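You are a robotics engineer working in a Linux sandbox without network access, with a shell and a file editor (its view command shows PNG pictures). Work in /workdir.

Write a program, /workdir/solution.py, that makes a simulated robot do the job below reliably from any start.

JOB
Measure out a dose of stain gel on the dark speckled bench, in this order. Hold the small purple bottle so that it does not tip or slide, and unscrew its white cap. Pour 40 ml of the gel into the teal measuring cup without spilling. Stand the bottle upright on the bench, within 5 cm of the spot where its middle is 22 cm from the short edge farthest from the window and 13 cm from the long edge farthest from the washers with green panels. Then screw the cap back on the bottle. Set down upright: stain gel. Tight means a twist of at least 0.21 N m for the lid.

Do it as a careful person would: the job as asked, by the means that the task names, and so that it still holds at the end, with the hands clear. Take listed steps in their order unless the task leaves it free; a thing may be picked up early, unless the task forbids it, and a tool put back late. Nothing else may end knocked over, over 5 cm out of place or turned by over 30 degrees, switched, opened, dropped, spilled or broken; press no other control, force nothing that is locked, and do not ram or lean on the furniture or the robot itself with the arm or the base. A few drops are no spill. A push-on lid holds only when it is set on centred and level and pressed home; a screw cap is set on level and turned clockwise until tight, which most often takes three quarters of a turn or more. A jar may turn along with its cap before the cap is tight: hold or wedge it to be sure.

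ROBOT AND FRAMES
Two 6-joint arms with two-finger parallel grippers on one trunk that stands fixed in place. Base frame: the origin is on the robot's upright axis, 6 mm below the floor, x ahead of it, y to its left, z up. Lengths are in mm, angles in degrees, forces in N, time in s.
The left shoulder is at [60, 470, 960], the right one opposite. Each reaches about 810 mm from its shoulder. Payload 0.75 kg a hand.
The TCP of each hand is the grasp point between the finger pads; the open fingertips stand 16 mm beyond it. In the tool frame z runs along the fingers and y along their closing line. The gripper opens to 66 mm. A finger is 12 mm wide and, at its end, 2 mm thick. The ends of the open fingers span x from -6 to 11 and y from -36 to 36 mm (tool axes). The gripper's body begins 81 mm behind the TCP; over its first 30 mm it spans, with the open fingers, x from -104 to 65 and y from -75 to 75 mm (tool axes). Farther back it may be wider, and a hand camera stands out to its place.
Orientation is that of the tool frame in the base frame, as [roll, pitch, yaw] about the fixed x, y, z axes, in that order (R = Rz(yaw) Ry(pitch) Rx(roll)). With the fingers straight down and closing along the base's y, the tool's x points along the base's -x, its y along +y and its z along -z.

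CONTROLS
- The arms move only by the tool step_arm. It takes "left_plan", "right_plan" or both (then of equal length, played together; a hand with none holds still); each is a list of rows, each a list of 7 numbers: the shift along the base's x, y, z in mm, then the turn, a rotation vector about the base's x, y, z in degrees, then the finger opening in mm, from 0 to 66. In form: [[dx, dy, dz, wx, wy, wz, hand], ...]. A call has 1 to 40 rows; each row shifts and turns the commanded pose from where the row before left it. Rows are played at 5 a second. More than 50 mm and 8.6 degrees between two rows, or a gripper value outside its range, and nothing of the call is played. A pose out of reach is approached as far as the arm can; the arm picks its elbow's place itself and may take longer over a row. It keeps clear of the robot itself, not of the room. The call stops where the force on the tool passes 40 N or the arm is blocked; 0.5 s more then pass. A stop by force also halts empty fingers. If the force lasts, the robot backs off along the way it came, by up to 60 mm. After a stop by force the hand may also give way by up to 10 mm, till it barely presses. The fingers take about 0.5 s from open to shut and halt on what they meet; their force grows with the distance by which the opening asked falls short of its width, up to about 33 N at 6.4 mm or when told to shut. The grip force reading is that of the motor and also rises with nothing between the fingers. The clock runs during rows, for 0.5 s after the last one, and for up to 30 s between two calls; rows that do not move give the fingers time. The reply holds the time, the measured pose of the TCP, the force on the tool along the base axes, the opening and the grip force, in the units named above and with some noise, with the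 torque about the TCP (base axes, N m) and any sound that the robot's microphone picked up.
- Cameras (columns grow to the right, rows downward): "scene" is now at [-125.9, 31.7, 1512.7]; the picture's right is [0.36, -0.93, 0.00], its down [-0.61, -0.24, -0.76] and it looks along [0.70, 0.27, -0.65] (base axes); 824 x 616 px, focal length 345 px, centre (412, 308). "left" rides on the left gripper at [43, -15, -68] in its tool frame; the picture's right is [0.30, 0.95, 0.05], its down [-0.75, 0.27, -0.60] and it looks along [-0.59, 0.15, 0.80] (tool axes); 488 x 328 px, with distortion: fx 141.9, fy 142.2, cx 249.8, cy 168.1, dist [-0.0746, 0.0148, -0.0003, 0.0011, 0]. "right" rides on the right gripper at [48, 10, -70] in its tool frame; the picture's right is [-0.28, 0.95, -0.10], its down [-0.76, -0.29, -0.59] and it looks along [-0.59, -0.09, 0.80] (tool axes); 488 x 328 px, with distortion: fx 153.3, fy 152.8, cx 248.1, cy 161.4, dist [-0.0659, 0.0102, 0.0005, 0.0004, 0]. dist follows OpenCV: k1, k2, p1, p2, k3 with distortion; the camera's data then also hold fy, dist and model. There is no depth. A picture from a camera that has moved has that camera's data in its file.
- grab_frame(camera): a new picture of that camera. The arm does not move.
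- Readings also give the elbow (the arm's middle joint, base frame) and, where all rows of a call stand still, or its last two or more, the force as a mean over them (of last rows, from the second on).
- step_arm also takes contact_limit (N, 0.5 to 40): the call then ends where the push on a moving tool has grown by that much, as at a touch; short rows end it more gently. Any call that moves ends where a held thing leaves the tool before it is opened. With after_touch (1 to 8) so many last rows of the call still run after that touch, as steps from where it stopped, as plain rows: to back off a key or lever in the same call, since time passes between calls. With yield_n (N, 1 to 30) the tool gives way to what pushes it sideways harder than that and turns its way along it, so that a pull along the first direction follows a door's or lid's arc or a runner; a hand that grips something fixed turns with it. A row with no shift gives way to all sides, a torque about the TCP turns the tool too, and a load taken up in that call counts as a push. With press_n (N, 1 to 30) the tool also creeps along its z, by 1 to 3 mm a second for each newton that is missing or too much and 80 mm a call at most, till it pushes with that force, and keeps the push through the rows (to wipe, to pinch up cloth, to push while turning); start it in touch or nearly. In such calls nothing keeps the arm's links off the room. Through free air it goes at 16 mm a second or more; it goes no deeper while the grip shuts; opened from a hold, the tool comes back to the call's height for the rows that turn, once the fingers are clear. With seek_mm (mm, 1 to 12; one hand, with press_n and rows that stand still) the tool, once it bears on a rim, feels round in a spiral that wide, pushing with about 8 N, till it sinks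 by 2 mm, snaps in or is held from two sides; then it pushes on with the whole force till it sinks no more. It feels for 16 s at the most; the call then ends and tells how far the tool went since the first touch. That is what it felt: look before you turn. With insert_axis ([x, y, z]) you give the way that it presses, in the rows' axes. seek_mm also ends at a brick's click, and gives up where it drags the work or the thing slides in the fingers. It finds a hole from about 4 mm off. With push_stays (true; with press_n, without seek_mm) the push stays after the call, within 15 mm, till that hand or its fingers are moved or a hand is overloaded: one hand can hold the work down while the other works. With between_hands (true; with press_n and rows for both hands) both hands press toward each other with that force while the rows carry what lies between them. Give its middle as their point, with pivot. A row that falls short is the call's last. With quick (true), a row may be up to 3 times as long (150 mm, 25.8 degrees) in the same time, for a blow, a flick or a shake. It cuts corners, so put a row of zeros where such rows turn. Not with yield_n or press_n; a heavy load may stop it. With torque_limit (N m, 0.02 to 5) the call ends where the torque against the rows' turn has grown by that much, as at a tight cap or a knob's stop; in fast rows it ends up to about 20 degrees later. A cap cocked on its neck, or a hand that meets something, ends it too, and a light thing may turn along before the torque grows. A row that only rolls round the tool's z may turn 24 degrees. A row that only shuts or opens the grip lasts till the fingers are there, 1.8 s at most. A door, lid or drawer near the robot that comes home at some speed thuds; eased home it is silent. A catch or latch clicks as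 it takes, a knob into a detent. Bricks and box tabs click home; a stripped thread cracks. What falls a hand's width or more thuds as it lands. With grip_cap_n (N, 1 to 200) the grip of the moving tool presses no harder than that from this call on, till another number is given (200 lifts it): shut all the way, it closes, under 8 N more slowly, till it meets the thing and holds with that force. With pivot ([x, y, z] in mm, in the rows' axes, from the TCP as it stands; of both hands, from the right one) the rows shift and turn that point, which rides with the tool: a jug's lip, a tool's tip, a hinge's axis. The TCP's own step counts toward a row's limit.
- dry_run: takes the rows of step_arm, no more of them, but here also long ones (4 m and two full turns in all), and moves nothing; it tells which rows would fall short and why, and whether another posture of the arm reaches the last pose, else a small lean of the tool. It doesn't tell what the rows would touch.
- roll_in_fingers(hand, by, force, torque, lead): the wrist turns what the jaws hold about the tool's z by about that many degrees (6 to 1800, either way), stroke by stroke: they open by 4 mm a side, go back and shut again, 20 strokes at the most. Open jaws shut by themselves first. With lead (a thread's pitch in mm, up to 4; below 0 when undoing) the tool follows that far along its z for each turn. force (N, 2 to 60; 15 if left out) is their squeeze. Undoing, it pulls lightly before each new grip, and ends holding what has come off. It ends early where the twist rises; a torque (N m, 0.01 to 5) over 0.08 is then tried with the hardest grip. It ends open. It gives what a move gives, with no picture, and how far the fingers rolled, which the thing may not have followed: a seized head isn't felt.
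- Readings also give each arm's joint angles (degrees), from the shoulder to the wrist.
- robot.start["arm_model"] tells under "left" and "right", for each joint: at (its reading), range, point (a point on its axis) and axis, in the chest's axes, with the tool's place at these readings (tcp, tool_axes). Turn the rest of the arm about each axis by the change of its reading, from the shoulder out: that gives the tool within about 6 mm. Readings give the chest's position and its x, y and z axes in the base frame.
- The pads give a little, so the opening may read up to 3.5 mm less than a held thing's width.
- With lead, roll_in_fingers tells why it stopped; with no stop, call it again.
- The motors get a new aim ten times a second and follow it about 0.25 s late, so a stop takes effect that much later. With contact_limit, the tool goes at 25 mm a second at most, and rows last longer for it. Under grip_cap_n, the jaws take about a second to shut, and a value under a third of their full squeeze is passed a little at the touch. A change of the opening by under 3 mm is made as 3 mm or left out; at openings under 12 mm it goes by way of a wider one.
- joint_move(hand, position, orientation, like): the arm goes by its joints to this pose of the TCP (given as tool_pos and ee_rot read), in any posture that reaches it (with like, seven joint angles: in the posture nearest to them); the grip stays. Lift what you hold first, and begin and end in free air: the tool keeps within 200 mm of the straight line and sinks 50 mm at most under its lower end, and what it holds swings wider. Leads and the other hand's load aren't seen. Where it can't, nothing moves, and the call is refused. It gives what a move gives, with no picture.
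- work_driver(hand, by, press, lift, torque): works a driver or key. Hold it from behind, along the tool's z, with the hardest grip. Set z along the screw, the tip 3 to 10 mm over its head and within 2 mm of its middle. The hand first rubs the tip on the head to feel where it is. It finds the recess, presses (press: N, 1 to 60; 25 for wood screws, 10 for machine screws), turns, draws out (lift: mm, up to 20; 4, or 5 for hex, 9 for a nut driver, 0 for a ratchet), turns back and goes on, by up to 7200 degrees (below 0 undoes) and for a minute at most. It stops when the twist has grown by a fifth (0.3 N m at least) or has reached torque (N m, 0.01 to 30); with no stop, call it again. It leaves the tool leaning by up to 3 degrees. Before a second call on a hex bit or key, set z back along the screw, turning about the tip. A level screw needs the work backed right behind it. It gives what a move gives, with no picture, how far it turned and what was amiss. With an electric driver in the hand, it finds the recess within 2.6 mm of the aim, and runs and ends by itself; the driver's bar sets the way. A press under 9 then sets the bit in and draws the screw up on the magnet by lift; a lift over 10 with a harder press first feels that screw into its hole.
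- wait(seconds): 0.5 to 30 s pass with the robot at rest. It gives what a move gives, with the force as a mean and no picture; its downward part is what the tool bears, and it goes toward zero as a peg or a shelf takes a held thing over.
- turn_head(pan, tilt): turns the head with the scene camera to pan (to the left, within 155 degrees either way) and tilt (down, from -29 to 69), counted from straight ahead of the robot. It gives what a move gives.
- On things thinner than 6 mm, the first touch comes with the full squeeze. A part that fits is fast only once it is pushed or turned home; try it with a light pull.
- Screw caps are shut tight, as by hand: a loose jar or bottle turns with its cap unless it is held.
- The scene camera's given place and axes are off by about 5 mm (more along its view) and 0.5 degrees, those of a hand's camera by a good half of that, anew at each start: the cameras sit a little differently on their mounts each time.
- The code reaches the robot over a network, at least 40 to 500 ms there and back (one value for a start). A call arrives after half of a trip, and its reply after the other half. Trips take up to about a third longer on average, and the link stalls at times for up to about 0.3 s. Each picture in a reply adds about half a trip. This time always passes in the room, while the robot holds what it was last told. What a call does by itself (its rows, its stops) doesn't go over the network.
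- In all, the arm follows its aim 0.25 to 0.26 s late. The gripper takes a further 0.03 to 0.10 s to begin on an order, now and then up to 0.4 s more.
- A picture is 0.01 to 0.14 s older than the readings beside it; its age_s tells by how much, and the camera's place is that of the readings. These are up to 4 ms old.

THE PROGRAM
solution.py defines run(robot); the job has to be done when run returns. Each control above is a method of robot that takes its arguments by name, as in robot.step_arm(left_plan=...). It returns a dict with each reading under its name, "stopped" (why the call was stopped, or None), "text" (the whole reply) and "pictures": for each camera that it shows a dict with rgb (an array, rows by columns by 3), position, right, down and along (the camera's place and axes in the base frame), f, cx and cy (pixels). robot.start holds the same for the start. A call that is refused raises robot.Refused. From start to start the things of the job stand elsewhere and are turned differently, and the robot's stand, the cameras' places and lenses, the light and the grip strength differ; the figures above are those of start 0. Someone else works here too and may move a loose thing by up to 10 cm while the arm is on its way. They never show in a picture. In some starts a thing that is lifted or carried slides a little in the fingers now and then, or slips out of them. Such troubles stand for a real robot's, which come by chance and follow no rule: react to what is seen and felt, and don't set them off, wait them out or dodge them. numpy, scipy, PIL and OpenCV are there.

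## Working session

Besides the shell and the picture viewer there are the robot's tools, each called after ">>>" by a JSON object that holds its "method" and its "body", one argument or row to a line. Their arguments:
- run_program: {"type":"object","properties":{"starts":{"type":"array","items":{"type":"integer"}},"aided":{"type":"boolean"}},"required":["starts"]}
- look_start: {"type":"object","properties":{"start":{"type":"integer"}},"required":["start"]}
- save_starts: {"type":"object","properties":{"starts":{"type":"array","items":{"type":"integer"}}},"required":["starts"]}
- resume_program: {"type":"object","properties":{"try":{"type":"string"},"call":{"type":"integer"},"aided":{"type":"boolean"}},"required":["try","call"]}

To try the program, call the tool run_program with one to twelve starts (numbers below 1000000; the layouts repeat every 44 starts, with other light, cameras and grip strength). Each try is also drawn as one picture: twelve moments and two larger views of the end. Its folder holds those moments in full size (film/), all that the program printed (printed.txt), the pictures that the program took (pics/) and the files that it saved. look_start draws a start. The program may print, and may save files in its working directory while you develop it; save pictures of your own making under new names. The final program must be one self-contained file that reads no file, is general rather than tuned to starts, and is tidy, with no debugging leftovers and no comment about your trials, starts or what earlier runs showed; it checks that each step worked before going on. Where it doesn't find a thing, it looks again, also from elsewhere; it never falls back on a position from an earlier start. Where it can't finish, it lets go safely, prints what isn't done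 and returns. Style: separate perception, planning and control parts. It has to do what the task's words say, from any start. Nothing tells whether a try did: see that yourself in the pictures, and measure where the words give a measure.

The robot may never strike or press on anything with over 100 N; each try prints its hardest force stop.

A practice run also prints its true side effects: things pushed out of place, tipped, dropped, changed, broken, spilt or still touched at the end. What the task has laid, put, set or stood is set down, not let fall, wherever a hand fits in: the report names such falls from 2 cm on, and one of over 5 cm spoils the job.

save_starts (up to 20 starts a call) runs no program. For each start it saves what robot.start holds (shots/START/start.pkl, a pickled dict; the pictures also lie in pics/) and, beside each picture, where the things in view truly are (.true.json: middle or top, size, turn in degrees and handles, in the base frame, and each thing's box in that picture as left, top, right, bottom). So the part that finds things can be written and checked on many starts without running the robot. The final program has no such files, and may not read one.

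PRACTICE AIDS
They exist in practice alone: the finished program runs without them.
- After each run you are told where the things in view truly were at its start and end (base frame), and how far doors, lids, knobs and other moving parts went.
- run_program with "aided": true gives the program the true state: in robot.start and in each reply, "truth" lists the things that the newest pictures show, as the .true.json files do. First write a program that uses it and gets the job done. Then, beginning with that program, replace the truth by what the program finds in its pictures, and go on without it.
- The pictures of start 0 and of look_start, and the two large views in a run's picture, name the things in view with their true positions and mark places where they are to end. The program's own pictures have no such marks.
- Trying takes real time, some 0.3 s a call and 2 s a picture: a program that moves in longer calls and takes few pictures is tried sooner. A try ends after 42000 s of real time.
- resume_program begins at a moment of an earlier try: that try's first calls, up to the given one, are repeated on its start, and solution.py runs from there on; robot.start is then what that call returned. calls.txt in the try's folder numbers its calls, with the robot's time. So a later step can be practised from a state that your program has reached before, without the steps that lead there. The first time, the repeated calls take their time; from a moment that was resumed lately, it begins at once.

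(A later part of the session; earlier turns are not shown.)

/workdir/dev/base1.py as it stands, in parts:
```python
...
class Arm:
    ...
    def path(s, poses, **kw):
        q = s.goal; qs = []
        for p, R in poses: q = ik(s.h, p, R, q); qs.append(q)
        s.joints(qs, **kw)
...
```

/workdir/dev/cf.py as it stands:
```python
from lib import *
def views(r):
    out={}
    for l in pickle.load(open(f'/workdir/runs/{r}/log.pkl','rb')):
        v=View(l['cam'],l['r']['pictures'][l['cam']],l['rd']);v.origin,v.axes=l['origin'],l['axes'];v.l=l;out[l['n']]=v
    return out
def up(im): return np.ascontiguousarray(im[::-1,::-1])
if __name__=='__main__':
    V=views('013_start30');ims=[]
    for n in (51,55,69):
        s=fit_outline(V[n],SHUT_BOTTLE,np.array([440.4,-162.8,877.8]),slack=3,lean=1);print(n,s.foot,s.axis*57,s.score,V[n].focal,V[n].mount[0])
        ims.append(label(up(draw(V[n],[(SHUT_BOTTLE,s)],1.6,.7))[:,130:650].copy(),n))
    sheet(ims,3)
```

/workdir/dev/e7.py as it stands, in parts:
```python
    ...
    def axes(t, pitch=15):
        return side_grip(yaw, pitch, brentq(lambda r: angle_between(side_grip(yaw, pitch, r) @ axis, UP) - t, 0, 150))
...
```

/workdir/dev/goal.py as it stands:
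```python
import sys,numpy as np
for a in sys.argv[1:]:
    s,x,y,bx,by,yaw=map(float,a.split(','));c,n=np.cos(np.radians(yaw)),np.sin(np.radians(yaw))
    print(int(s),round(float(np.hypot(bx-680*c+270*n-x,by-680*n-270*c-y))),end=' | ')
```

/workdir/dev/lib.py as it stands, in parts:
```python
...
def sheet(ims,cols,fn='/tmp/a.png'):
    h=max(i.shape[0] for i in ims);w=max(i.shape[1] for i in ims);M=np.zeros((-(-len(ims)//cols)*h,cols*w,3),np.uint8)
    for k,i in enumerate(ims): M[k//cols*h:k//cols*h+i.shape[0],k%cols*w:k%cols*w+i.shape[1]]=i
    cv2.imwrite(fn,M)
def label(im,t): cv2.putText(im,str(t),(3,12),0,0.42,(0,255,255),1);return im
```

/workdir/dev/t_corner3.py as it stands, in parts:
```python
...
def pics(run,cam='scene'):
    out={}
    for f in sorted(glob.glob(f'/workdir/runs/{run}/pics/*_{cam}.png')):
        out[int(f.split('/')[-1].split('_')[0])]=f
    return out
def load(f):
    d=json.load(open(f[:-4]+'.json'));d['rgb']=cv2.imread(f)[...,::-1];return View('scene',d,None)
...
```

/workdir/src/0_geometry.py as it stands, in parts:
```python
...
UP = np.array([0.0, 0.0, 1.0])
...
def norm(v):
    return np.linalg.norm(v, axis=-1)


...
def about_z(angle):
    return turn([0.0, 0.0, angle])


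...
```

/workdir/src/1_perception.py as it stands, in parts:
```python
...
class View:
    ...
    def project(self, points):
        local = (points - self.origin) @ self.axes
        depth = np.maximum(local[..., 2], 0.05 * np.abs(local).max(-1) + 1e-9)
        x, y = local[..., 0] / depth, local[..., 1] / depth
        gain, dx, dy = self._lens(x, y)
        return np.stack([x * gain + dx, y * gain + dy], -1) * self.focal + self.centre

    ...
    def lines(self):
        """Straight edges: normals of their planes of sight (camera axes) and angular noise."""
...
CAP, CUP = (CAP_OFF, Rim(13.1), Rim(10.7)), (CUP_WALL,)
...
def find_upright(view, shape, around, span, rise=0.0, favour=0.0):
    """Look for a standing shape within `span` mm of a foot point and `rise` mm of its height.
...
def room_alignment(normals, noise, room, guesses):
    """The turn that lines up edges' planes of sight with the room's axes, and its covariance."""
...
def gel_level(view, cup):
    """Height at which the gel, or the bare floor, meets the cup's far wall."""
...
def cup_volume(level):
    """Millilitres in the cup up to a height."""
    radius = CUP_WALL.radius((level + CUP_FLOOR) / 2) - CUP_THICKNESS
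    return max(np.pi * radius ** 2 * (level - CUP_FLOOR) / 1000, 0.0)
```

>>> {"method": "run_program", "body": {
  "starts": [242042,264013,286041,308006,330022,352004,374017,396030,418035,440009,462026,484011],
  "aided": false
}}

```text
start 242042: the program ran to its end; ended at 443 s after 304 calls; force stops 0; side effects: none; picture: runs/048_start242042/film.png
truly, at the start (base frame, mm): stain gel bottle middle [496.0, -226.0, 943.0], turned -84.0 degrees; measuring cup middle [618.0, -79.0, 916.0], turned 124.0 degrees; folding bench top top [1242.0, 25.0, 879.0], turned -5.0 degrees; lid middle [496.0, -226.0, 999.0], turned -57.0 degrees; dolly peg middle [452.0, 374.0, 890.0], turned -4.0 degrees; dolly peg middle [450.0, 348.0, 890.0], turned -4.0 degrees; dolly peg middle [448.0, 322.0, 890.0], turned -4.0 degrees; dolly peg middle [446.0, 296.0, 890.0], turned -4.0 degrees; dolly peg middle [444.0, 270.0, 890.0], turned -4.0 degrees; peg tray middle [500.0, 318.0, 896.0], turned -4.0 degrees; spray bottle trigger middle [675.0, 402.0, 1104.0], turned to -0.0 degrees (shut 0.0, open 20.0); dolly peg middle [556.0, 366.0, 890.0], turned 176.0 degrees; dolly peg middle [555.0, 340.0, 890.0], turned 176.0 degrees; dolly peg middle [553.0, 315.0, 890.0], turned 176.0 degrees; dolly peg middle [551.0, 289.0, 890.0], turned 176.0 degrees; dolly peg middle [549.0, 263.0, 890.0], turned 176.0 degrees
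truly, at the end (base frame, mm): stain gel bottle middle [537.0, -200.0, 943.0], turned -132.0 degrees; measuring cup middle [618.0, -79.0, 916.0], turned 124.0 degrees; folding bench top top [1242.0, 25.0, 879.0], turned -5.0 degrees; spray bottle trigger middle [675.0, 402.0, 1104.0], turned to -0.0 degrees (shut 0.0, open 20.0); dolly peg middle [452.0, 374.0, 890.0], turned -4.0 degrees; dolly peg middle [450.0, 348.0, 890.0], turned -4.0 degrees; dolly peg middle [556.0, 366.0, 890.0], turned 176.0 degrees; spray bottle middle [710.0, 391.0, 1013.0], turned -19.0 degrees; dolly peg middle [448.0, 322.0, 890.0], turned -4.0 degrees; lid middle [537.0, -200.0, 999.0], turned -154.0 degrees; peg tray middle [500.0, 318.0, 896.0], turned -4.0 degrees; dolly peg middle [555.0, 340.0, 890.0], turned 176.0 degrees; dolly peg middle [446.0, 296.0, 890.0], turned -4.0 degrees; dolly peg middle [553.0, 315.0, 890.0], turned 176.0 degrees; dolly peg middle [444.0, 270.0, 890.0], turned -4.0 degrees; dolly peg middle [551.0, 289.0, 890.0], turned 176.0 degrees
truly, parts that move: spray bottle trigger turns from 0 (shut) to 20 (open) degrees: -0 at the start, -0 to -0 on the way, -0 at the end
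The cup holds about 39 ml.

start 264013: the program ran to its end; ended at 553 s after 340 calls; force stops 0; side effects: none; picture: runs/048_start264013/film.png
truly, at the start (base frame, mm): stain gel bottle middle [523.0, -114.0, 935.0], turned 164.0 degrees; measuring cup middle [510.0, -202.0, 908.0], turned -99.0 degrees; folding bench top top [1213.0, 143.0, 871.0], turned -1.0 degrees; lid middle [523.0, -114.0, 992.0], turned -120.0 degrees; dolly peg middle [414.0, 474.0, 882.0], turned 1.0 degrees; dolly peg middle [414.0, 500.0, 882.0], turned 1.0 degrees; dolly peg middle [415.0, 448.0, 882.0], turned 1.0 degrees; dolly peg middle [415.0, 422.0, 882.0], turned 1.0 degrees; dolly peg middle [416.0, 396.0, 882.0], turned 1.0 degrees; peg tray middle [467.0, 449.0, 888.0], turned 1.0 degrees; dolly peg middle [519.0, 476.0, 882.0], turned -179.0 degrees; dolly peg middle [519.0, 502.0, 882.0], turned -179.0 degrees; dolly peg middle [520.0, 450.0, 882.0], turned -179.0 degrees; spray bottle trigger middle [654.0, 501.0, 1096.0], turned to -0.0 degrees (shut 0.0, open 20.0); dolly peg middle [520.0, 424.0, 882.0], turned -179.0 degrees; dolly peg middle [521.0, 398.0, 882.0], turned -179.0 degrees
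truly, at the end (base frame, mm): stain gel bottle middle [508.0, -89.0, 935.0], turned 111.0 degrees; measuring cup middle [510.0, -202.0, 908.0], turned -99.0 degrees; folding bench top top [1213.0, 143.0, 871.0], turned -1.0 degrees; spray bottle trigger middle [654.0, 501.0, 1096.0], turned to -0.0 degrees (shut 0.0, open 20.0); spray bottle middle [682.0, 478.0, 1006.0], turned -39.0 degrees; peg tray middle [467.0, 449.0, 888.0], turned 1.0 degrees; dolly peg middle [519.0, 476.0, 882.0], turned -179.0 degrees; dolly peg middle [520.0, 450.0, 882.0], turned -179.0 degrees; dolly peg middle [519.0, 502.0, 882.0], turned -179.0 degrees; dolly peg middle [414.0, 474.0, 882.0], turned 1.0 degrees; dolly peg middle [415.0, 448.0, 882.0], turned 1.0 degrees; dolly peg middle [414.0, 500.0, 882.0], turned 1.0 degrees; dolly peg middle [520.0, 424.0, 882.0], turned -179.0 degrees; dolly peg middle [415.0, 422.0, 882.0], turned 1.0 degrees; dolly peg middle [521.0, 398.0, 882.0], turned -179.0 degrees; dolly peg middle [416.0, 396.0, 882.0], turned 1.0 degrees
truly, parts that move: spray bottle trigger turns from 0 (shut) to 20 (open) degrees: -0 at the start, -0 to -0 on the way, -0 at the end
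The cup holds about 40 ml.

start 286041: the program ran to its end; ended at 585 s after 350 calls; force stops 0; side effects: none; picture: runs/048_start286041/film.png
truly, at the start (base frame, mm): stain gel bottle middle [437.0, -447.0, 942.0], turned -141.0 degrees; measuring cup middle [336.0, -649.0, 916.0], turned -41.0 degrees; folding bench top top [635.0, -1107.0, 878.0], turned -93.0 degrees; lid middle [437.0, -447.0, 999.0], turned -141.0 degrees
truly, at the end (base frame, mm): stain gel bottle middle [382.0, -415.0, 942.0], turned 147.0 degrees; measuring cup middle [336.0, -649.0, 916.0], turned -41.0 degrees; folding bench top top [635.0, -1107.0, 878.0], turned -93.0 degrees; lid middle [382.0, -415.0, 999.0], turned 129.0 degrees; detergent pod middle [566.0, -588.0, 892.0], turned -128.0 degrees; detergent pod middle [633.0, -504.0, 892.0], turned -129.0 degrees; pod tub middle [618.0, -563.0, 901.0], turned -130.0 degrees; detergent pod middle [633.0, -580.0, 892.0], turned -132.0 degrees; detergent pod middle [605.0, -622.0, 892.0], turned -127.0 degrees; detergent pod middle [670.0, -541.0, 892.0], turned -133.0 degrees; yellow cleaning cloth middle [675.0, -336.0, 879.0], its own corners [[567.0, -410.0, 880.0], [764.0, -426.0, 880.0], [779.0, -268.0, 879.0], [583.0, -252.0, 879.0]], 100% lying open; lid middle [805.0, -664.0, 1069.0], turned -62.0 degrees
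truly, parts that move: blank card drawer slides from 0 (shut) to 300 (open) mm: 0 at the start, 0 to 0 on the way, 0 at the end
The cup holds about 40 ml.

start 308006: the program ran to its end; ended at 420 s after 273 calls; force stops 0; side effects: none; picture: runs/048_start308006/film.png
truly, at the start (base frame, mm): stain gel bottle middle [459.0, 78.0, 935.0], turned -55.0 degrees; measuring cup middle [666.0, 71.0, 909.0], turned -56.0 degrees; folding bench top top [1138.0, 309.0, 871.0], turned -1.0 degrees; lid middle [459.0, 78.0, 993.0], turned 19.0 degrees; yellow cleaning cloth middle [366.0, 323.0, 872.0], its own corners [[443.0, 219.0, 873.0], [453.0, 415.0, 873.0], [294.0, 425.0, 872.0], [285.0, 229.0, 872.0]], 100% lying open; detergent pod middle [522.0, 258.0, 885.0], turned -27.0 degrees; detergent pod middle [564.0, 233.0, 885.0], turned -25.0 degrees; detergent pod middle [550.0, 302.0, 885.0], turned -31.0 degrees; pod tub middle [582.0, 256.0, 894.0], turned -29.0 degrees; dolly peg middle [334.0, 489.0, 882.0], turned 4.0 degrees; detergent pod middle [596.0, 273.0, 885.0], turned -31.0 degrees; detergent pod middle [617.0, 209.0, 885.0], turned -26.0 degrees; dolly peg middle [333.0, 515.0, 882.0], turned 4.0 degrees; dolly peg middle [439.0, 496.0, 882.0], turned -176.0 degrees; dolly peg middle [331.0, 541.0, 882.0], turned 4.0 degrees; detergent pod middle [643.0, 254.0, 885.0], turned -25.0 degrees
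truly, at the end (base frame, mm): stain gel bottle middle [457.0, 55.0, 935.0], turned -61.0 degrees; measuring cup middle [666.0, 71.0, 909.0], turned -56.0 degrees; folding bench top top [1138.0, 309.0, 871.0], turned -1.0 degrees; lid middle [680.0, 484.0, 1062.0], turned 22.0 degrees; spray bottle middle [585.0, 635.0, 1006.0], turned 55.0 degrees; dolly peg middle [439.0, 496.0, 882.0], turned -176.0 degrees; opened detergent bottle middle [680.0, 484.0, 970.0], turned 22.0 degrees; dolly peg middle [437.0, 522.0, 882.0], turned -176.0 degrees; dolly peg middle [436.0, 548.0, 882.0], turned -176.0 degrees; dolly peg middle [434.0, 574.0, 882.0], turned -176.0 degrees; peg tray middle [383.0, 545.0, 889.0], turned 4.0 degrees; dolly peg middle [432.0, 600.0, 882.0], turned -176.0 degrees; lid middle [794.0, 490.0, 1062.0], turned 59.0 degrees; dolly peg middle [334.0, 489.0, 882.0], turned 4.0 degrees; dolly peg middle [333.0, 515.0, 882.0], turned 4.0 degrees; dolly peg middle [331.0, 541.0, 882.0], turned 4.0 degrees
truly, parts that move: spray bottle trigger turns from 0 (shut) to 20 (open) degrees: -0 at the start, -0 to -0 on the way, -0 at the end; blank card drawer slides from 0 (shut) to 300 (open) mm: 50.8 at the start, 50.8 to 50.8 on the way, 50.8 at the end
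The cup holds about 39 ml.

start 330022: the program ran to its end; ended at 406 s after 259 calls; force stops 0; side effects: none; picture: runs/048_start330022/film.png
truly, at the start (base frame, mm): stain gel bottle middle [564.0, -50.0, 948.0], turned 142.0 degrees; measuring cup middle [671.0, 82.0, 921.0], turned 170.0 degrees; folding bench top top [1161.0, 287.0, 884.0], turned 7.0 degrees; yellow cleaning cloth middle [394.0, 200.0, 885.0], its own corners [[484.0, 107.0, 885.0], [468.0, 303.0, 885.0], [310.0, 292.0, 885.0], [326.0, 96.0, 885.0]], 100% lying open; lid middle [564.0, -50.0, 1005.0], turned -167.0 degrees; dolly peg middle [405.0, 375.0, 895.0], turned 36.0 degrees; dolly peg middle [390.0, 396.0, 895.0], turned 36.0 degrees; detergent pod middle [574.0, 227.0, 897.0], turned 32.0 degrees; dolly peg middle [374.0, 417.0, 895.0], turned 36.0 degrees; detergent pod middle [600.0, 182.0, 897.0], turned 36.0 degrees; dolly peg middle [359.0, 438.0, 895.0], turned 36.0 degrees
truly, at the end (base frame, mm): stain gel bottle middle [511.0, -65.0, 948.0], turned 126.0 degrees; measuring cup middle [671.0, 82.0, 921.0], turned 170.0 degrees; folding bench top top [1161.0, 287.0, 884.0], turned 7.0 degrees; spray bottle middle [570.0, 539.0, 1019.0], turned -47.0 degrees; lid middle [685.0, 389.0, 1074.0], turned -40.0 degrees; dolly peg middle [474.0, 458.0, 895.0], turned -144.0 degrees; dolly peg middle [459.0, 479.0, 895.0], turned -144.0 degrees; dolly peg middle [490.0, 437.0, 895.0], turned -144.0 degrees; dolly peg middle [444.0, 500.0, 895.0], turned -144.0 degrees; dolly peg middle [428.0, 521.0, 895.0], turned -144.0 degrees; peg tray middle [417.0, 448.0, 901.0], turned 36.0 degrees; opened detergent bottle middle [685.0, 389.0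, 983.0], turned -40.0 degrees; dolly peg middle [390.0, 396.0, 895.0], turned 36.0 degrees; dolly peg middle [374.0, 417.0, 895.0], turned 36.0 degrees; dolly peg middle [405.0, 375.0, 895.0], turned 36.0 degrees; dolly peg middle [359.0, 438.0, 895.0], turned 36.0 degrees
truly, parts that move: spray bottle trigger turns from 0 (shut) to 20 (open) degrees: -0 at the start, -0 to -0 on the way, -0 at the end
The cup holds about 39 ml.

start 352004: the program ran to its end; ended at 492 s after 252 calls; force stops 0; side effects: none; picture: runs/048_start352004/film.png
truly, at the start (base frame, mm): stain gel bottle middle [388.0, 132.0, 953.0], turned -178.0 degrees; measuring cup middle [694.0, 114.0, 927.0], turned -116.0 degrees; folding bench top top [1143.0, 360.0, 889.0], turned 1.0 degrees; lid middle [388.0, 132.0, 1010.0], turned -167.0 degrees; yellow cleaning cloth middle [371.0, 348.0, 890.0], its own corners [[452.0, 247.0, 891.0], [455.0, 443.0, 890.0], [296.0, 448.0, 890.0], [293.0, 251.0, 890.0]], 100% lying open; detergent pod middle [527.0, 360.0, 903.0], turned 47.0 degrees; detergent pod middle [564.0, 324.0, 903.0], turned 51.0 degrees; dolly peg middle [387.0, 524.0, 900.0], turned 28.0 degrees; dolly peg middle [375.0, 546.0, 900.0], turned 28.0 degrees; detergent pod middle [564.0, 400.0, 903.0], turned 48.0 degrees; pod tub middle [578.0, 383.0, 912.0], turned 50.0 degrees; dolly peg middle [363.0, 569.0, 900.0], turned 28.0 degrees; detergent pod middle [597.0, 360.0, 903.0], turned 54.0 degrees
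truly, at the end (base frame, mm): stain gel bottle middle [465.0, 81.0, 953.0], turned -175.0 degrees; measuring cup middle [694.0, 114.0, 927.0], turned -116.0 degrees; folding bench top top [1143.0, 360.0, 889.0], turned 1.0 degrees; lid middle [698.0, 521.0, 1080.0], turned -4.0 degrees; dolly peg middle [387.0, 524.0, 900.0], turned 28.0 degrees; dolly peg middle [480.0, 573.0, 900.0], turned -152.0 degrees; detergent pod middle [564.0, 400.0, 903.0], turned 48.0 degrees; detergent pod middle [591.0, 442.0, 903.0], turned 54.0 degrees; detergent pod middle [527.0, 360.0, 903.0], turned 47.0 degrees; spray bottle middle [597.0, 676.0, 1024.0], turned -25.0 degrees; opened detergent bottle middle [698.0, 521.0, 988.0], turned -4.0 degrees; dolly peg middle [375.0, 546.0, 900.0], turned 28.0 degrees; dolly peg middle [468.0, 596.0, 900.0], turned -152.0 degrees; pod tub middle [578.0, 383.0, 912.0], turned 50.0 degrees; peg tray middle [409.0, 594.0, 907.0], turned 28.0 degrees; dolly peg middle [363.0, 569.0, 900.0], turned 28.0 degrees
truly, parts that move: spray bottle trigger turns from 0 (shut) to 20 (open) degrees: -0 at the start, -0 to -0 on the way, -0 at the end; blank card drawer slides from 0 (shut) to 300 (open) mm: 54.7 at the start, 54.7 to 54.7 on the way, 54.7 at the end
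The cup holds about 39 ml.

start 374017: the program ran to its end; ended at 464 s after 272 calls; force stops 0; side effects: none; picture: runs/048_start374017/film.png
truly, at the start (base frame, mm): stain gel bottle middle [508.0, -61.0, 948.0], turned -7.0 degrees; measuring cup middle [651.0, 36.0, 922.0], turned -23.0 degrees; folding bench top top [1231.0, 277.0, 884.0], turned 4.0 degrees; dolly peg middle [399.0, 474.0, 895.0], turned 17.0 degrees; dolly peg middle [407.0, 449.0, 895.0], turned 17.0 degrees; dolly peg middle [415.0, 425.0, 895.0], turned 17.0 degrees; lid middle [508.0, -61.0, 1005.0], turned 21.0 degrees; dolly peg middle [422.0, 400.0, 895.0], turned 17.0 degrees; dolly peg middle [430.0, 375.0, 895.0], turned 17.0 degrees; peg tray middle [465.0, 440.0, 902.0], turned 17.0 degrees; dolly peg middle [500.0, 505.0, 895.0], turned -163.0 degrees; dolly peg middle [507.0, 480.0, 895.0], turned -163.0 degrees; dolly peg middle [515.0, 455.0, 895.0], turned -163.0 degrees; spray bottle trigger middle [626.0, 588.0, 1110.0], turned to -0.0 degrees (shut 0.0, open 20.0); dolly peg middle [523.0, 430.0, 895.0], turned -163.0 degrees; dolly peg middle [530.0, 406.0, 895.0], turned -163.0 degrees
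truly, at the end (base frame, mm): stain gel bottle middle [572.0, -47.0, 948.0], turned 11.0 degrees; measuring cup middle [651.0, 36.0, 922.0], turned -23.0 degrees; folding bench top top [1231.0, 277.0, 884.0], turned 4.0 degrees; spray bottle trigger middle [626.0, 588.0, 1110.0], turned to -0.0 degrees (shut 0.0, open 20.0); spray bottle middle [658.0, 569.0, 1019.0], turned -31.0 degrees; dolly peg middle [507.0, 480.0, 895.0], turned -163.0 degrees; peg tray middle [465.0, 440.0, 902.0], turned 17.0 degrees; dolly peg middle [500.0, 505.0, 895.0], turned -163.0 degrees; dolly peg middle [515.0, 455.0, 895.0], turned -163.0 degrees; dolly peg middle [407.0, 449.0, 895.0], turned 17.0 degrees; dolly peg middle [523.0, 430.0, 895.0], turned -163.0 degrees; dolly peg middle [399.0, 474.0, 895.0], turned 17.0 degrees; dolly peg middle [415.0, 425.0, 895.0], turned 17.0 degrees; dolly peg middle [422.0, 400.0, 895.0], turned 17.0 degrees; dolly peg middle [530.0, 406.0, 895.0], turned -163.0 degrees; dolly peg middle [430.0, 375.0, 895.0], turned 17.0 degrees
truly, parts that move: spray bottle trigger turns from 0 (shut) to 20 (open) degrees: -0 at the start, -0 to -0 on the way, -0 at the end
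The cup holds about 39 ml.

start 396030: the program ran to its end; ended at 674 s after 321 calls; force stops 0; side effects: none; picture: runs/048_start396030/film.png
truly, at the start (base frame, mm): stain gel bottle middle [447.0, -158.0, 940.0], turned -52.0 degrees; measuring cup middle [732.0, -192.0, 914.0], turned 121.0 degrees; folding bench top top [1235.0, 74.0, 876.0], turned -4.0 degrees; lid middle [447.0, -158.0, 996.0], turned -52.0 degrees; dolly peg middle [466.0, 397.0, 887.0], turned -7.0 degrees; dolly peg middle [463.0, 371.0, 887.0], turned -7.0 degrees; dolly peg middle [460.0, 346.0, 887.0], turned -7.0 degrees; dolly peg middle [457.0, 320.0, 887.0], turned -7.0 degrees; dolly peg middle [454.0, 294.0, 887.0], turned -7.0 degrees; peg tray middle [512.0, 339.0, 893.0], turned -7.0 degrees; dolly peg middle [571.0, 384.0, 887.0], turned 173.0 degrees; spray bottle trigger middle [695.0, 410.0, 1101.0], turned to -0.0 degrees (shut 0.0, open 20.0); dolly peg middle [567.0, 358.0, 887.0], turned 173.0 degrees; dolly peg middle [564.0, 333.0, 887.0], turned 173.0 degrees; dolly peg middle [561.0, 307.0, 887.0], turned 173.0 degrees; dolly peg middle [558.0, 281.0, 887.0], turned 173.0 degrees
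truly, at the end (base frame, mm): stain gel bottle middle [522.0, -135.0, 940.0], turned -44.0 degrees; measuring cup middle [732.0, -192.0, 914.0], turned 121.0 degrees; folding bench top top [1235.0, 74.0, 876.0], turned -4.0 degrees; spray bottle trigger middle [695.0, 410.0, 1101.0], turned to -0.0 degrees (shut 0.0, open 20.0); dolly peg middle [466.0, 397.0, 887.0], turned -7.0 degrees; dolly peg middle [463.0, 371.0, 887.0], turned -7.0 degrees; dolly peg middle [460.0, 346.0, 887.0], turned -7.0 degrees; dolly peg middle [571.0, 384.0, 887.0], turned 173.0 degrees; spray bottle middle [721.0, 436.0, 1011.0], turned 46.0 degrees; peg tray middle [512.0, 339.0, 893.0], turned -7.0 degrees; dolly peg middle [457.0, 320.0, 887.0], turned -7.0 degrees; dolly peg middle [567.0, 358.0, 887.0], turned 173.0 degrees; dolly peg middle [564.0, 333.0, 887.0], turned 173.0 degrees; dolly peg middle [454.0, 294.0, 887.0], turned -7.0 degrees; dolly peg middle [561.0, 307.0, 887.0], turned 173.0 degrees; dolly peg middle [558.0, 281.0, 887.0], turned 173.0 degrees
truly, parts that move: spray bottle trigger turns from 0 (shut) to 20 (open) degrees: -0 at the start, -0 to -0 on the way, -0 at the end; blank card drawer slides from 0 (shut) to 300 (open) mm: 51.1 at the start, 51.1 to 51.1 on the way, 51.1 at the end
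The cup holds about 39 ml.

start 418035: the program ran to its end; ended at 454 s after 304 calls; force stops 0; side effects: none; picture: runs/048_start418035/film.png
truly, at the start (base frame, mm): stain gel bottle middle [467.0, -25.0, 941.0], turned 30.0 degrees; measuring cup middle [642.0, 133.0, 915.0], turned 158.0 degrees; folding bench top top [1154.0, 417.0, 878.0], turned 6.0 degrees; lid middle [467.0, -25.0, 998.0], turned 30.0 degrees; yellow cleaning cloth middle [386.0, 334.0, 878.0], its own corners [[476.0, 240.0, 879.0], [460.0, 436.0, 879.0], [302.0, 426.0, 878.0], [317.0, 229.0, 878.0]], 100% lying open; detergent pod middle [538.0, 265.0, 891.0], turned 25.0 degrees; detergent pod middle [559.0, 217.0, 891.0], turned 29.0 degrees; detergent pod middle [587.0, 288.0, 891.0], turned 26.0 degrees; pod tub middle [594.0, 266.0, 900.0], turned 28.0 degrees; detergent pod middle [603.0, 238.0, 891.0], turned 32.0 degrees; detergent pod middle [629.0, 316.0, 891.0], turned 32.0 degrees; dolly peg middle [332.0, 534.0, 888.0], turned 10.0 degrees; detergent pod middle [652.0, 270.0, 891.0], turned 31.0 degrees
truly, at the end (base frame, mm): stain gel bottle middle [498.0, 58.0, 941.0], turned 66.0 degrees; measuring cup middle [642.0, 133.0, 915.0], turned 158.0 degrees; folding bench top top [1154.0, 417.0, 878.0], turned 6.0 degrees; lid middle [690.0, 517.0, 1068.0], turned 59.0 degrees; spray bottle middle [570.0, 665.0, 1012.0], turned 25.0 degrees; dolly peg middle [436.0, 552.0, 888.0], turned -170.0 degrees; opened detergent bottle middle [690.0, 517.0, 976.0], turned 59.0 degrees; dolly peg middle [431.0, 578.0, 888.0], turned -170.0 degrees; dolly peg middle [427.0, 603.0, 888.0], turned -170.0 degrees; peg tray middle [375.0,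 594.0, 895.0], turned 10.0 degrees; dolly peg middle [422.0, 629.0, 888.0], turned -170.0 degrees; dolly peg middle [332.0, 534.0, 888.0], turned 10.0 degrees; lid middle [798.0, 561.0, 1068.0], turned -52.0 degrees; dolly peg middle [328.0, 560.0, 888.0], turned 10.0 degrees; yellow cleaning cloth middle [386.0, 334.0, 878.0], its own corners [[476.0, 240.0, 879.0], [460.0, 436.0, 879.0], [302.0, 426.0, 878.0], [317.0, 229.0, 878.0]], 100% lying open; dolly peg middle [418.0, 655.0, 888.0], turned -170.0 degrees
truly, parts that move: spray bottle trigger turns from 0 (shut) to 20 (open) degrees: -0 at the start, -0 to -0 on the way, -0 at the end; blank card drawer slides from 0 (shut) to 300 (open) mm: 53.6 at the start, 53.6 to 53.6 on the way, 53.6 at the end
The cup holds about 41 ml.

start 440009: the program ran to its end; ended at 425 s after 266 calls; force stops 0; side effects: none; picture: runs/048_start440009/film.png
truly, at the start (base frame, mm): stain gel bottle middle [495.0, -21.0, 947.0], turned 117.0 degrees; measuring cup middle [626.0, -67.0, 920.0], turned -149.0 degrees; folding bench top top [1200.0, -186.0, 883.0], turned -42.0 degrees; lid middle [495.0, -21.0, 1004.0], turned -170.0 degrees
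truly, at the end (base frame, mm): stain gel bottle middle [509.0, 62.0, 947.0], turned 105.0 degrees; measuring cup middle [626.0, -67.0, 920.0], turned -149.0 degrees; folding bench top top [1200.0, -186.0, 883.0], turned -42.0 degrees; yellow cleaning cloth middle [626.0, 331.0, 884.0], its own corners [[616.0, 201.0, 885.0], [752.0, 343.0, 884.0], [639.0, 455.0, 884.0], [503.0, 312.0, 884.0]], 100% lying open; dolly peg middle [755.0, 495.0, 894.0], turned -55.0 degrees; dolly peg middle [776.0, 510.0, 894.0], turned -55.0 degrees; dolly peg middle [798.0, 525.0, 894.0], turned -55.0 degrees
truly, parts that move: blank card drawer slides from 0 (shut) to 300 (open) mm: 0 at the start, 0 to 0 on the way, 0 at the end
The cup holds about 39 ml.

start 462026: the program ran to its end; ended at 459 s after 285 calls; force stops 0; side effects: none; picture: runs/048_start462026/film.png
truly, at the start (base frame, mm): stain gel bottle middle [412.0, 75.0, 934.0], turned -1.0 degrees; measuring cup middle [641.0, -136.0, 908.0], turned -100.0 degrees; folding bench top top [1181.0, 162.0, 870.0], turned -4.0 degrees; lid middle [412.0, 75.0, 991.0], turned -1.0 degrees; yellow cleaning cloth middle [410.0, 215.0, 871.0], its own corners [[482.0, 107.0, 872.0], [501.0, 303.0, 872.0], [344.0, 320.0, 871.0], [324.0, 124.0, 871.0]], 100% lying open; dolly peg middle [391.0, 382.0, 881.0], turned 3.0 degrees; detergent pod middle [573.0, 192.0, 884.0], turned 14.0 degrees; dolly peg middle [389.0, 408.0, 881.0], turned 3.0 degrees; detergent pod middle [584.0, 141.0, 884.0], turned 18.0 degrees; dolly peg middle [388.0, 434.0, 881.0], turned 3.0 degrees
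truly, at the end (base frame, mm): stain gel bottle middle [477.0, -65.0, 934.0], turned 3.0 degrees; measuring cup middle [641.0, -136.0, 908.0], turned -100.0 degrees; folding bench top top [1181.0, 162.0, 870.0], turned -4.0 degrees; spray bottle trigger middle [605.0, 514.0, 1096.0], turned to -0.0 degrees (shut 0.0, open 20.0); spray bottle middle [642.0, 517.0, 1005.0], turned 5.0 degrees; dolly peg middle [491.0, 466.0, 881.0], turned -177.0 degrees; dolly peg middle [490.0, 492.0, 881.0], turned -177.0 degrees; dolly peg middle [493.0, 440.0, 881.0], turned -177.0 degrees; peg tray middle [440.0, 437.0, 888.0], turned 3.0 degrees; dolly peg middle [494.0, 414.0, 881.0], turned -177.0 degrees; lid middle [743.0, 337.0, 1061.0], turned 20.0 degrees; dolly peg middle [496.0, 388.0, 881.0], turned -177.0 degrees; dolly peg middle [386.0, 460.0, 881.0], turned 3.0 degrees; dolly peg middle [385.0, 486.0, 881.0], turned 3.0 degrees; dolly peg middle [388.0, 434.0, 881.0], turned 3.0 degrees; dolly peg middle [389.0, 408.0, 881.0], turned 3.0 degrees
truly, parts that move: spray bottle trigger turns from 0 (shut) to 20 (open) degrees: -0 at the start, -0 to -0 on the way, -0 at the end
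The cup holds about 39 ml.

start 484011: the program ran to its end; ended at 511 s after 288 calls; force stops 0; side effects: none; picture: runs/048_start484011/film.png
truly, at the start (base frame, mm): stain gel bottle middle [456.0, -539.0, 943.0], turned -11.0 degrees; measuring cup middle [425.0, -678.0, 917.0], turned -81.0 degrees; lid middle [456.0, -539.0, 1001.0], turned 63.0 degrees; detergent pod middle [652.0, -518.0, 893.0], turned -70.0 degrees
truly, at the end (base frame, mm): stain gel bottle middle [473.0, -434.0, 943.0], turned -1.0 degrees; measuring cup middle [425.0, -678.0, 917.0], turned -81.0 degrees; folding bench top top [703.0, -1129.0, 879.0], turned -94.0 degrees; lid middle [473.0, -434.0, 1000.0], turned -48.0 degrees; detergent pod middle [652.0, -518.0, 893.0], turned -70.0 degrees; detergent pod middle [666.0, -565.0, 893.0], turned -67.0 degrees; detergent pod middle [703.0, -505.0, 893.0], turned -74.0 degrees; pod tub middle [695.0, -560.0, 902.0], turned -71.0 degrees; detergent pod middle [717.0, -557.0, 893.0], turned -73.0 degrees; detergent pod middle [689.0, -618.0, 893.0], turned -69.0 degrees; detergent pod middle [739.0, -602.0, 893.0], turned -68.0 degrees; yellow cleaning cloth middle [755.0, -358.0, 880.0], its own corners [[647.0, -431.0, 881.0], [842.0, -450.0, 880.0], [860.0, -292.0, 880.0], [664.0, -273.0, 880.0]], 100% lying open
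truly, parts that move: blank card drawer slides from 0 (shut) to 300 (open) mm: 36.7 at the start, 36.7 to 36.7 on the way, 36.7 at the end
The cup holds about 39 ml.
```

```bash
cd /workdir/dev; python goal.py 242042,537,-200,1242,25,-5 264013,508,-89,1213,143,-1 286041,382,-415,635,-1107,-93 308006,457,55,1138,309,-1 330022,511,-65,1161,287,7 352004,465,81,1143,360,1 374017,572,-47,1231,277,4 396030,522,-135,1235,74,-4 418035,498,58,1154,417,6 440009,509,62,1200,-186,-42 462026,477,-65,1181,162,-4 484011,473,-434,703,-1129,-94; echo; cat after.py; cat probe.py; ls ../runs/048_start242042 ../runs/048_start242042/film; cat ../runs/048_*/printed.txt
```

```text
242042 16 | 264013 33 | 286041 19 | 308006 5 | 330022 8 | 352004 4 | 374017 7 | 396030 20 | 418035 21 | 440009 8 | 462026 9 | 484011 8 | 
# after.py RUN,cupx,cupy,benchz,yaw ... : levels read back from the pictures of a run of the final build
from t_corner3 import *
def read_back(run,cup,yaw):
    out=[]
    for n,f in sorted({**pics(run,'left'),**pics(run,'right')}.items()):
        d=json.load(open(f[:-4]+'.json'));o=np.array(d['position'])-cup
        if n<110 or o[2]<130 or norm(o[:2])>130 or abs(d['right'][2])<.55: continue
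        v=load(f);N,noise=v.lines();C,_=room_alignment(N@v.axes.T,noise,about_z(yaw),np.random.default_rng(0).normal(size=(2600,3))*5);v.axes=C@v.axes
        s=find_upright(v,CUP,cup,42,20)
        if s and s.score>.25 and (v.origin-s.foot)[2]>1.35*norm(flat(v.origin-s.foot))+35: out.append((n,v,s,gel_level(v,s)))
    return out
if __name__=='__main__':
    ims=[]
    for a in sys.argv[1:]:
        run,x,y,z,yaw=a.split(',');L=read_back(run,np.array([x,y,z],float),float(yaw));print(run,*[f'{n}:{cup_volume(l):.1f}' for n,v,s,l in L])
        for n,v,s,l in L[-5:]:
            u=v.project(s.foot+30*UP).astype(int);c=np.pad(v.rgb,((40,40),(40,40),(0,0)))[u[1]+8:u[1]+72,u[0]:u[0]+80]
            ims.append(label(cv2.resize(np.clip(c[...,::-1]*2.,0,255).astype(np.uint8),None,fx=2.5,fy=2.5,interpolation=cv2.INTER_CUBIC),f'{n} {cup_volume(l):.1f}'))
    sheet(ims,5)
from PIL import Image
def run(robot):
    r = robot.start
    print({k: v for k, v in r.items() if k.endswith(('tool_pos', 'ee_rot', 'ft_force', 'width', 'grasp_force')) or k in ('t', 'stopped')})
    for c in ('left', 'right'):
        r = robot.grab_frame(camera=c)
        Image.fromarray(r['pictures'][c]['rgb']).save(f'probe_{c}.png')
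    print([(t['name'], t['centre'], t['yaw'], t['tilt']) for t in r['truth'] if t['name'] == 'stain gel bottle' or t['name'] == 'lid' and t['size'][0] < 27])
../runs/048_start242042:
calls.txt
film
film.png
pics
printed.txt
solution.py

../runs/048_start242042/film:
00_0s.png
01_18s.png
02_47s.png
03_74s.png
04_108s.png
05_132s.png
06_201s.png
07_244s.png
08_273s.png
09_323s.png
10_402s.png
11_443s.png
The cup holds about 39 ml.
The cup holds about 40 ml.
The cup holds about 40 ml.
The cup holds about 39 ml.
The cup holds about 39 ml.
The cup holds about 39 ml.
The cup holds about 39 ml.
The cup holds about 39 ml.
The cup holds about 41 ml.
The cup holds about 39 ml.
The cup holds about 39 ml.
The cup holds about 39 ml.
```

```bash
cd /workdir/dev; (timeout 560 python after.py 048_start242042,618,-79,879,-5 048_start264013,510,-202,871,-1 048_start286041,336,-649,878,-93 048_start308006,666,71,871,-1 048_start330022,671,82,884,7 048_start352004,694,114,889,1 048_start374017,651,36,884,4 048_start396030,732,-192,876,-4 048_start418035,642,133,878,6 048_start440009,626,-67,883,-42 048_start462026,641,-136,870,-4 048_start484011,425,-678,879,-94); python -c "
from PIL import Image
print(Image.open('/workdir/runs/048_start242042/film.png').size, Image.open('/workdir/runs/048_start242042/film/11_443s.png').size)"; ls ../runs/048_start264013/pics | tail -4
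```

```text
048_start242042 206:15.0
048_start264013 193:0.0 203:0.0 213:21.2 223:31.3 232:38.1 241:38.5 250:39.8
048_start286041 216:0.0 235:27.5 244:34.7 253:35.1 262:37.3 271:39.4 280:40.7
048_start308006 149:0.0 159:8.1 169:19.5 179:34.2 188:34.2 198:38.1 208:39.0
048_start330022 159:0.0
048_start352004 145:0.0 155:6.5 165:30.8 175:36.8 185:39.4 194:39.4
048_start374017
048_start396030 224:38.5 233:39.0
048_start418035 160:0.0 169:8.5 179:17.9 189:33.8 199:35.1 209:36.0 219:36.0 228:40.7
048_start440009 146:0.0 156:0.0 166:25.4 176:33.4 185:36.4 195:38.1 205:39.0 215:39.8
048_start462026 158:0.0 167:0.0 177:13.0 187:24.5 197:33.4 208:38.1 218:37.7 227:39.0
048_start484011 133:0.0 143:0.0 153:12.6 163:25.4 172:32.1 182:34.7 192:36.8 202:38.1 212:38.5 221:38.5
(1280, 1000) (640, 400)
286_left.json
286_left.png
378_scene.json
378_scene.png
```

```bash
cd /workdir/dev; cat > /tmp/after2.py <<'E'
import sys;sys.path.insert(0,'/workdir/dev')
from t_corner3 import *
for a in sys.argv[1:]:
    run,x,y,z,yaw=a.split(',');cup=np.array([x,y,z],float);out=[]
    for n,f in sorted({**pics(run,'left'),**pics(run,'right')}.items()):
        d=json.load(open(f[:-4]+'.json'));o=np.array(d['position'])-cup
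        if n>110 and abs(d['right'][2])>.45 and o[2]>100 and norm(o[:2])<200: out.append(f"{n}{f.split('_')[-1][0]}:{norm(o[:2]):.0f},{o[2]:.0f},{d['right'][2]:.2f}")
    print(run,*out)
E
python /tmp/after2.py 048_start242042,618,-79,879,-5 048_start330022,671,82,884,7 048_start374017,651,36,884,4
```

```text
048_start242042 177r:168,151,0.88 179r:165,157,0.97 186r:133,225,0.99 189r:164,176,0.99 196r:131,226,0.99 199r:164,175,0.99 206r:129,227,0.99 209r:166,175,0.99 216r:133,228,0.99 219r:162,179,0.99 226r:132,226,0.99 228r:165,172,0.99 235r:131,227,0.99
048_start330022 151l:134,154,-0.97 159l:118,217,-0.97 161l:132,162,-1.00 169l:136,248,-0.97 171l:132,162,-1.00 179l:136,248,-0.97 181l:132,162,-0.99 188l:138,249,-0.97 191l:131,161,-1.00 198l:138,248,-0.97 201l:132,162,-0.99 208l:137,246,-0.97
048_start374017 150l:186,195,-0.87 152l:117,158,-0.97 160l:120,219,-0.98 162l:116,167,-0.99 169l:118,221,-0.98 172l:116,168,-0.99 179l:119,222,-0.98 182l:115,167,-0.99 189l:119,221,-0.98 192l:115,168,-0.99 199l:119,221,-0.99 202l:115,170,-0.99 209l:118,220,-0.98
```

View /workdir/runs/048_start374017/film.png

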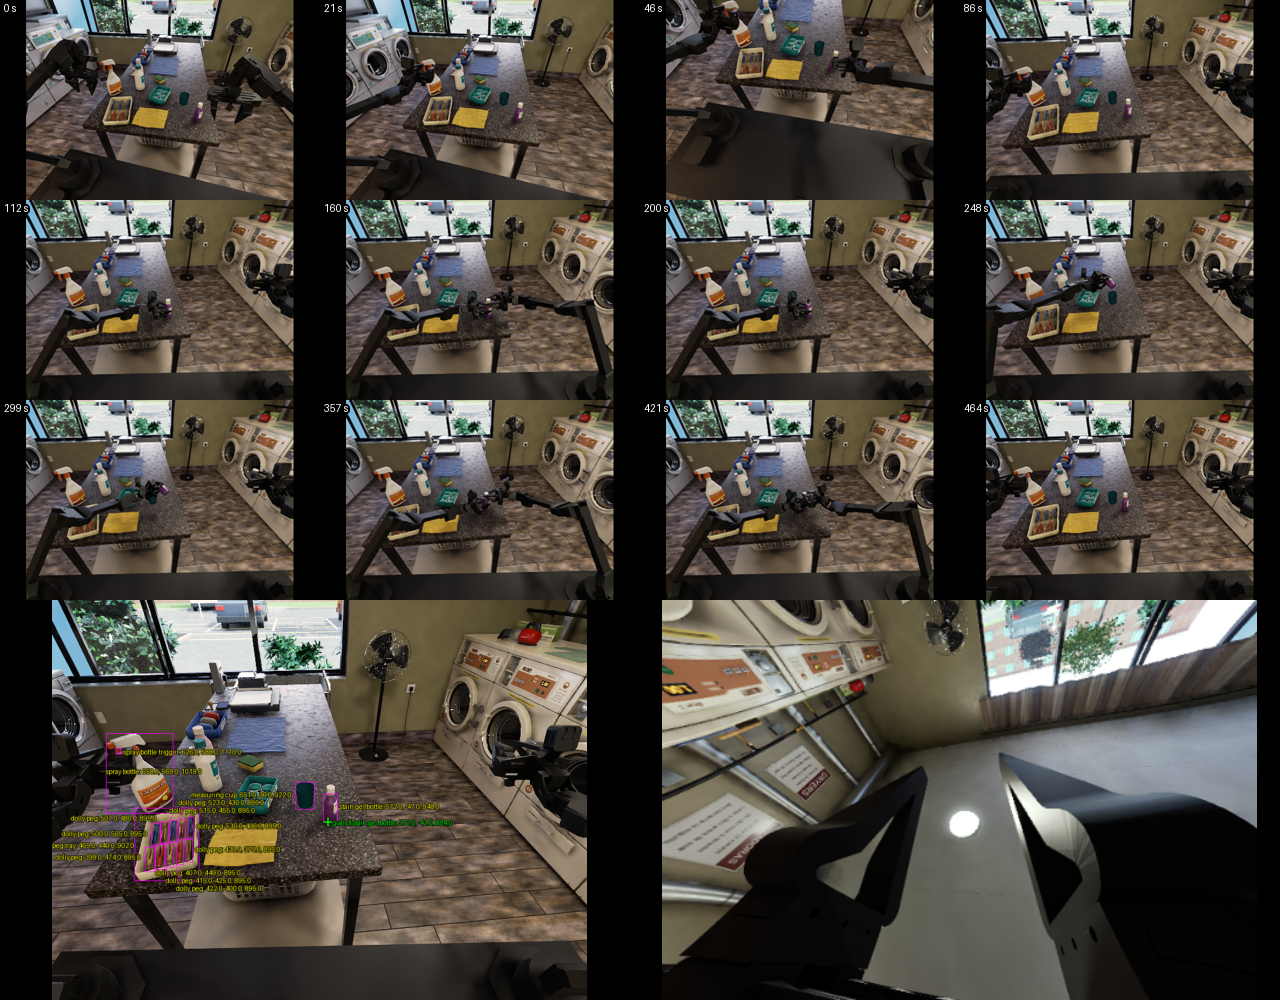

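```bash
cd /workdir/dev; cat > /tmp/after3.py <<'E'
import sys;sys.path.insert(0,'/workdir/dev')
from t_corner3 import *
ims=[]
for run,cup,yaw,ns in (('048_start242042',[618,-79,879],-5,(196,206,216,226,235)),('048_start330022',[671,82,884],7,(169,179,188,198,208)),('048_start374017',[651,36,884],4,(169,179,189,199,209))):
    P={**pics(run,'left'),**pics(run,'right')};cup=np.array(cup,float);out=[]
    for n in ns:
        v=load(P[n]);N,noise=v.lines();C,_=room_alignment(N@v.axes.T,noise,about_z(yaw),np.random.default_rng(0).normal(size=(2600,3))*5);v.axes=C@v.axes
        s=find_upright(v,CUP,cup,60,30)
        if s is None: out.append(f'{n}:none');continue
        l=gel_level(v,s);out.append(f'{n}:{cup_volume(l):.1f}(score {s.score:.2f})')
        u=v.project(s.foot+30*UP).astype(int);c=np.pad(v.rgb,((40,40),(40,40),(0,0)))[u[1]+8:u[1]+72,u[0]:u[0]+80]
        ims.append(label(cv2.resize(np.clip(c[...,::-1]*2.,0,255).astype(np.uint8),None,fx=2.5,fy=2.5,interpolation=cv2.INTER_CUBIC),f'{n} {cup_volume(l):.1f}'))
    print(run,*out)
sheet(ims,5)
E
python /tmp/after3.py; cp /tmp/a.png /tmp/levels.png
cat > /tmp/ends.py <<'E'
import sys;sys.path.insert(0,'/workdir/dev')
from t_corner3 import *
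ims=[]
for s,*b in ((242042,537,-200,943),(264013,508,-89,935),(286041,382,-415,942),(308006,457,55,935),(330022,511,-65,948),(352004,465,81,953),(374017,572,-47,948),(396030,522,-135,940),(418035,498,58,941),(440009,509,62,947),(462026,477,-65,934),(484011,473,-434,943)):
    P=pics(f'048_start{s}','scene');v=load(P[max(P)]);u=v.project(np.array(b,float)).astype(int)
    c=v.rgb[u[1]-36:u[1]+32,u[0]-26:u[0]+26]
    ims.append(label(cv2.resize(np.clip(c[...,::-1]*1.3,0,255).astype(np.uint8),None,fx=3.2,fy=3.2,interpolation=cv2.INTER_CUBIC),str(s)))
sheet(ims,6)
E
python /tmp/ends.py; cp /tmp/a.png /tmp/ends.png
```

```text
048_start242042 196:0.0(score 0.39) 206:15.0(score 0.38) 216:27.9(score 0.39) 226:35.5(score 0.39) 235:40.3(score 0.39)
048_start330022 169:13.4(score 0.42) 179:27.0(score 0.43) 188:39.8(score 0.45) 198:38.1(score 0.43) 208:39.0(score 0.45)
048_start374017 169:6.1(score 0.45) 179:27.5(score 0.47) 189:34.2(score 0.45) 199:38.5(score 0.45) 209:39.0(score 0.44)
```

```bash
cd /workdir; md5sum solution.py runs/048_start242042/solution.py; ls -la /tmp/levels.png /tmp/ends.png
```

```text
b7037794f5e19fa4cb3d11bb32038b46  solution.py
b7037794f5e19fa4cb3d11bb32038b46  runs/048_start242042/solution.py
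-rw-r--r-- 1 agent agent 827861 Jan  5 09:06 /tmp/ends.png
-rw-r--r-- 1 agent agent 629273 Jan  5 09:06 /tmp/levels.png
```

View /tmp/levels.png

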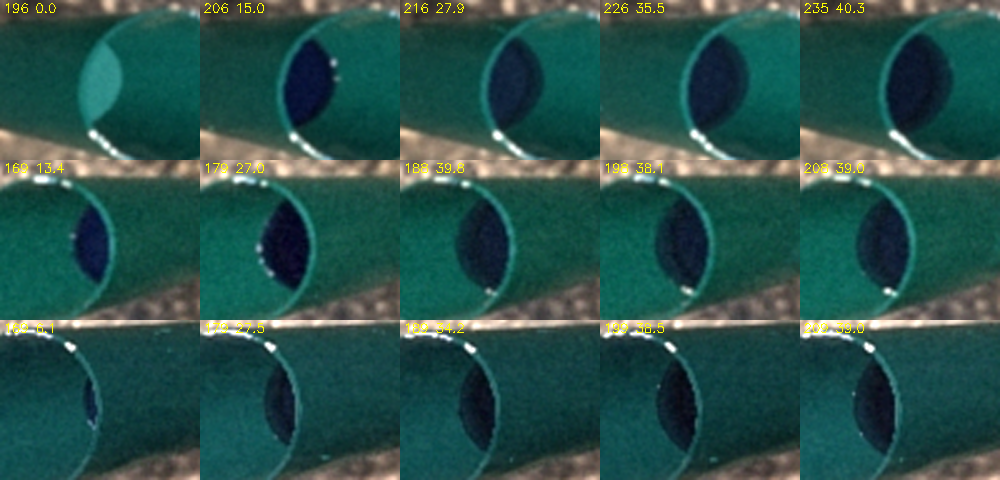

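View /tmp/ends.png

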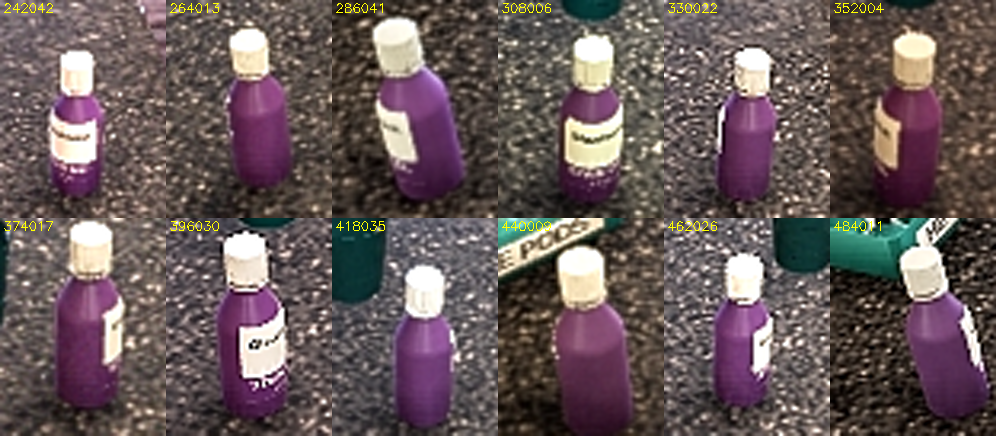

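```bash
cd /workdir/runs; sed -n '1,3p;150,153p' 048_start396030/calls.txt | cut -c1-260; python - <<'E'
import re,glob
for f in sorted(glob.glob('/workdir/runs/048_*/calls.txt')):
    out=[]
    for l in open(f):
        if 'grip_cap_n' in l:
            out.append(re.match(r'\s*(\d+)',l).group(1)+('L' if 'left_plan' in l else 'R'))
    print(f.split('/')[3][9:],*out)
E
```

```text
1 1.3 s wait
2 4.8 s step_arm
3 6.7 s joint_move
150 308.8 s grab_frame
151 311.0 s step_arm
152 315.7 s step_arm
153 317.7 s step_arm
242042
264013
286041
308006
330022
352004
374017
396030
418035
440009
462026
484011
```

```bash
cd /workdir/dev; cat picmap.py; ls ../runs/048_start396030/film
```

```text
import glob
def picmap(run):
    F=sorted(f for f in glob.glob(f'/workdir/runs/{run}/pics/*.png') if '/000_' not in f)
    G=[l.split() for l in open(f'/workdir/runs/{run}/calls.txt') if 'grab' in l]
    return {int(g[0]):f for g,f in zip(G,F)}
00_0s.png
01_25s.png
02_67s.png
03_106s.png
04_151s.png
05_217s.png
06_309s.png
07_370s.png
08_437s.png
09_514s.png
10_636s.png
11_674s.png
```

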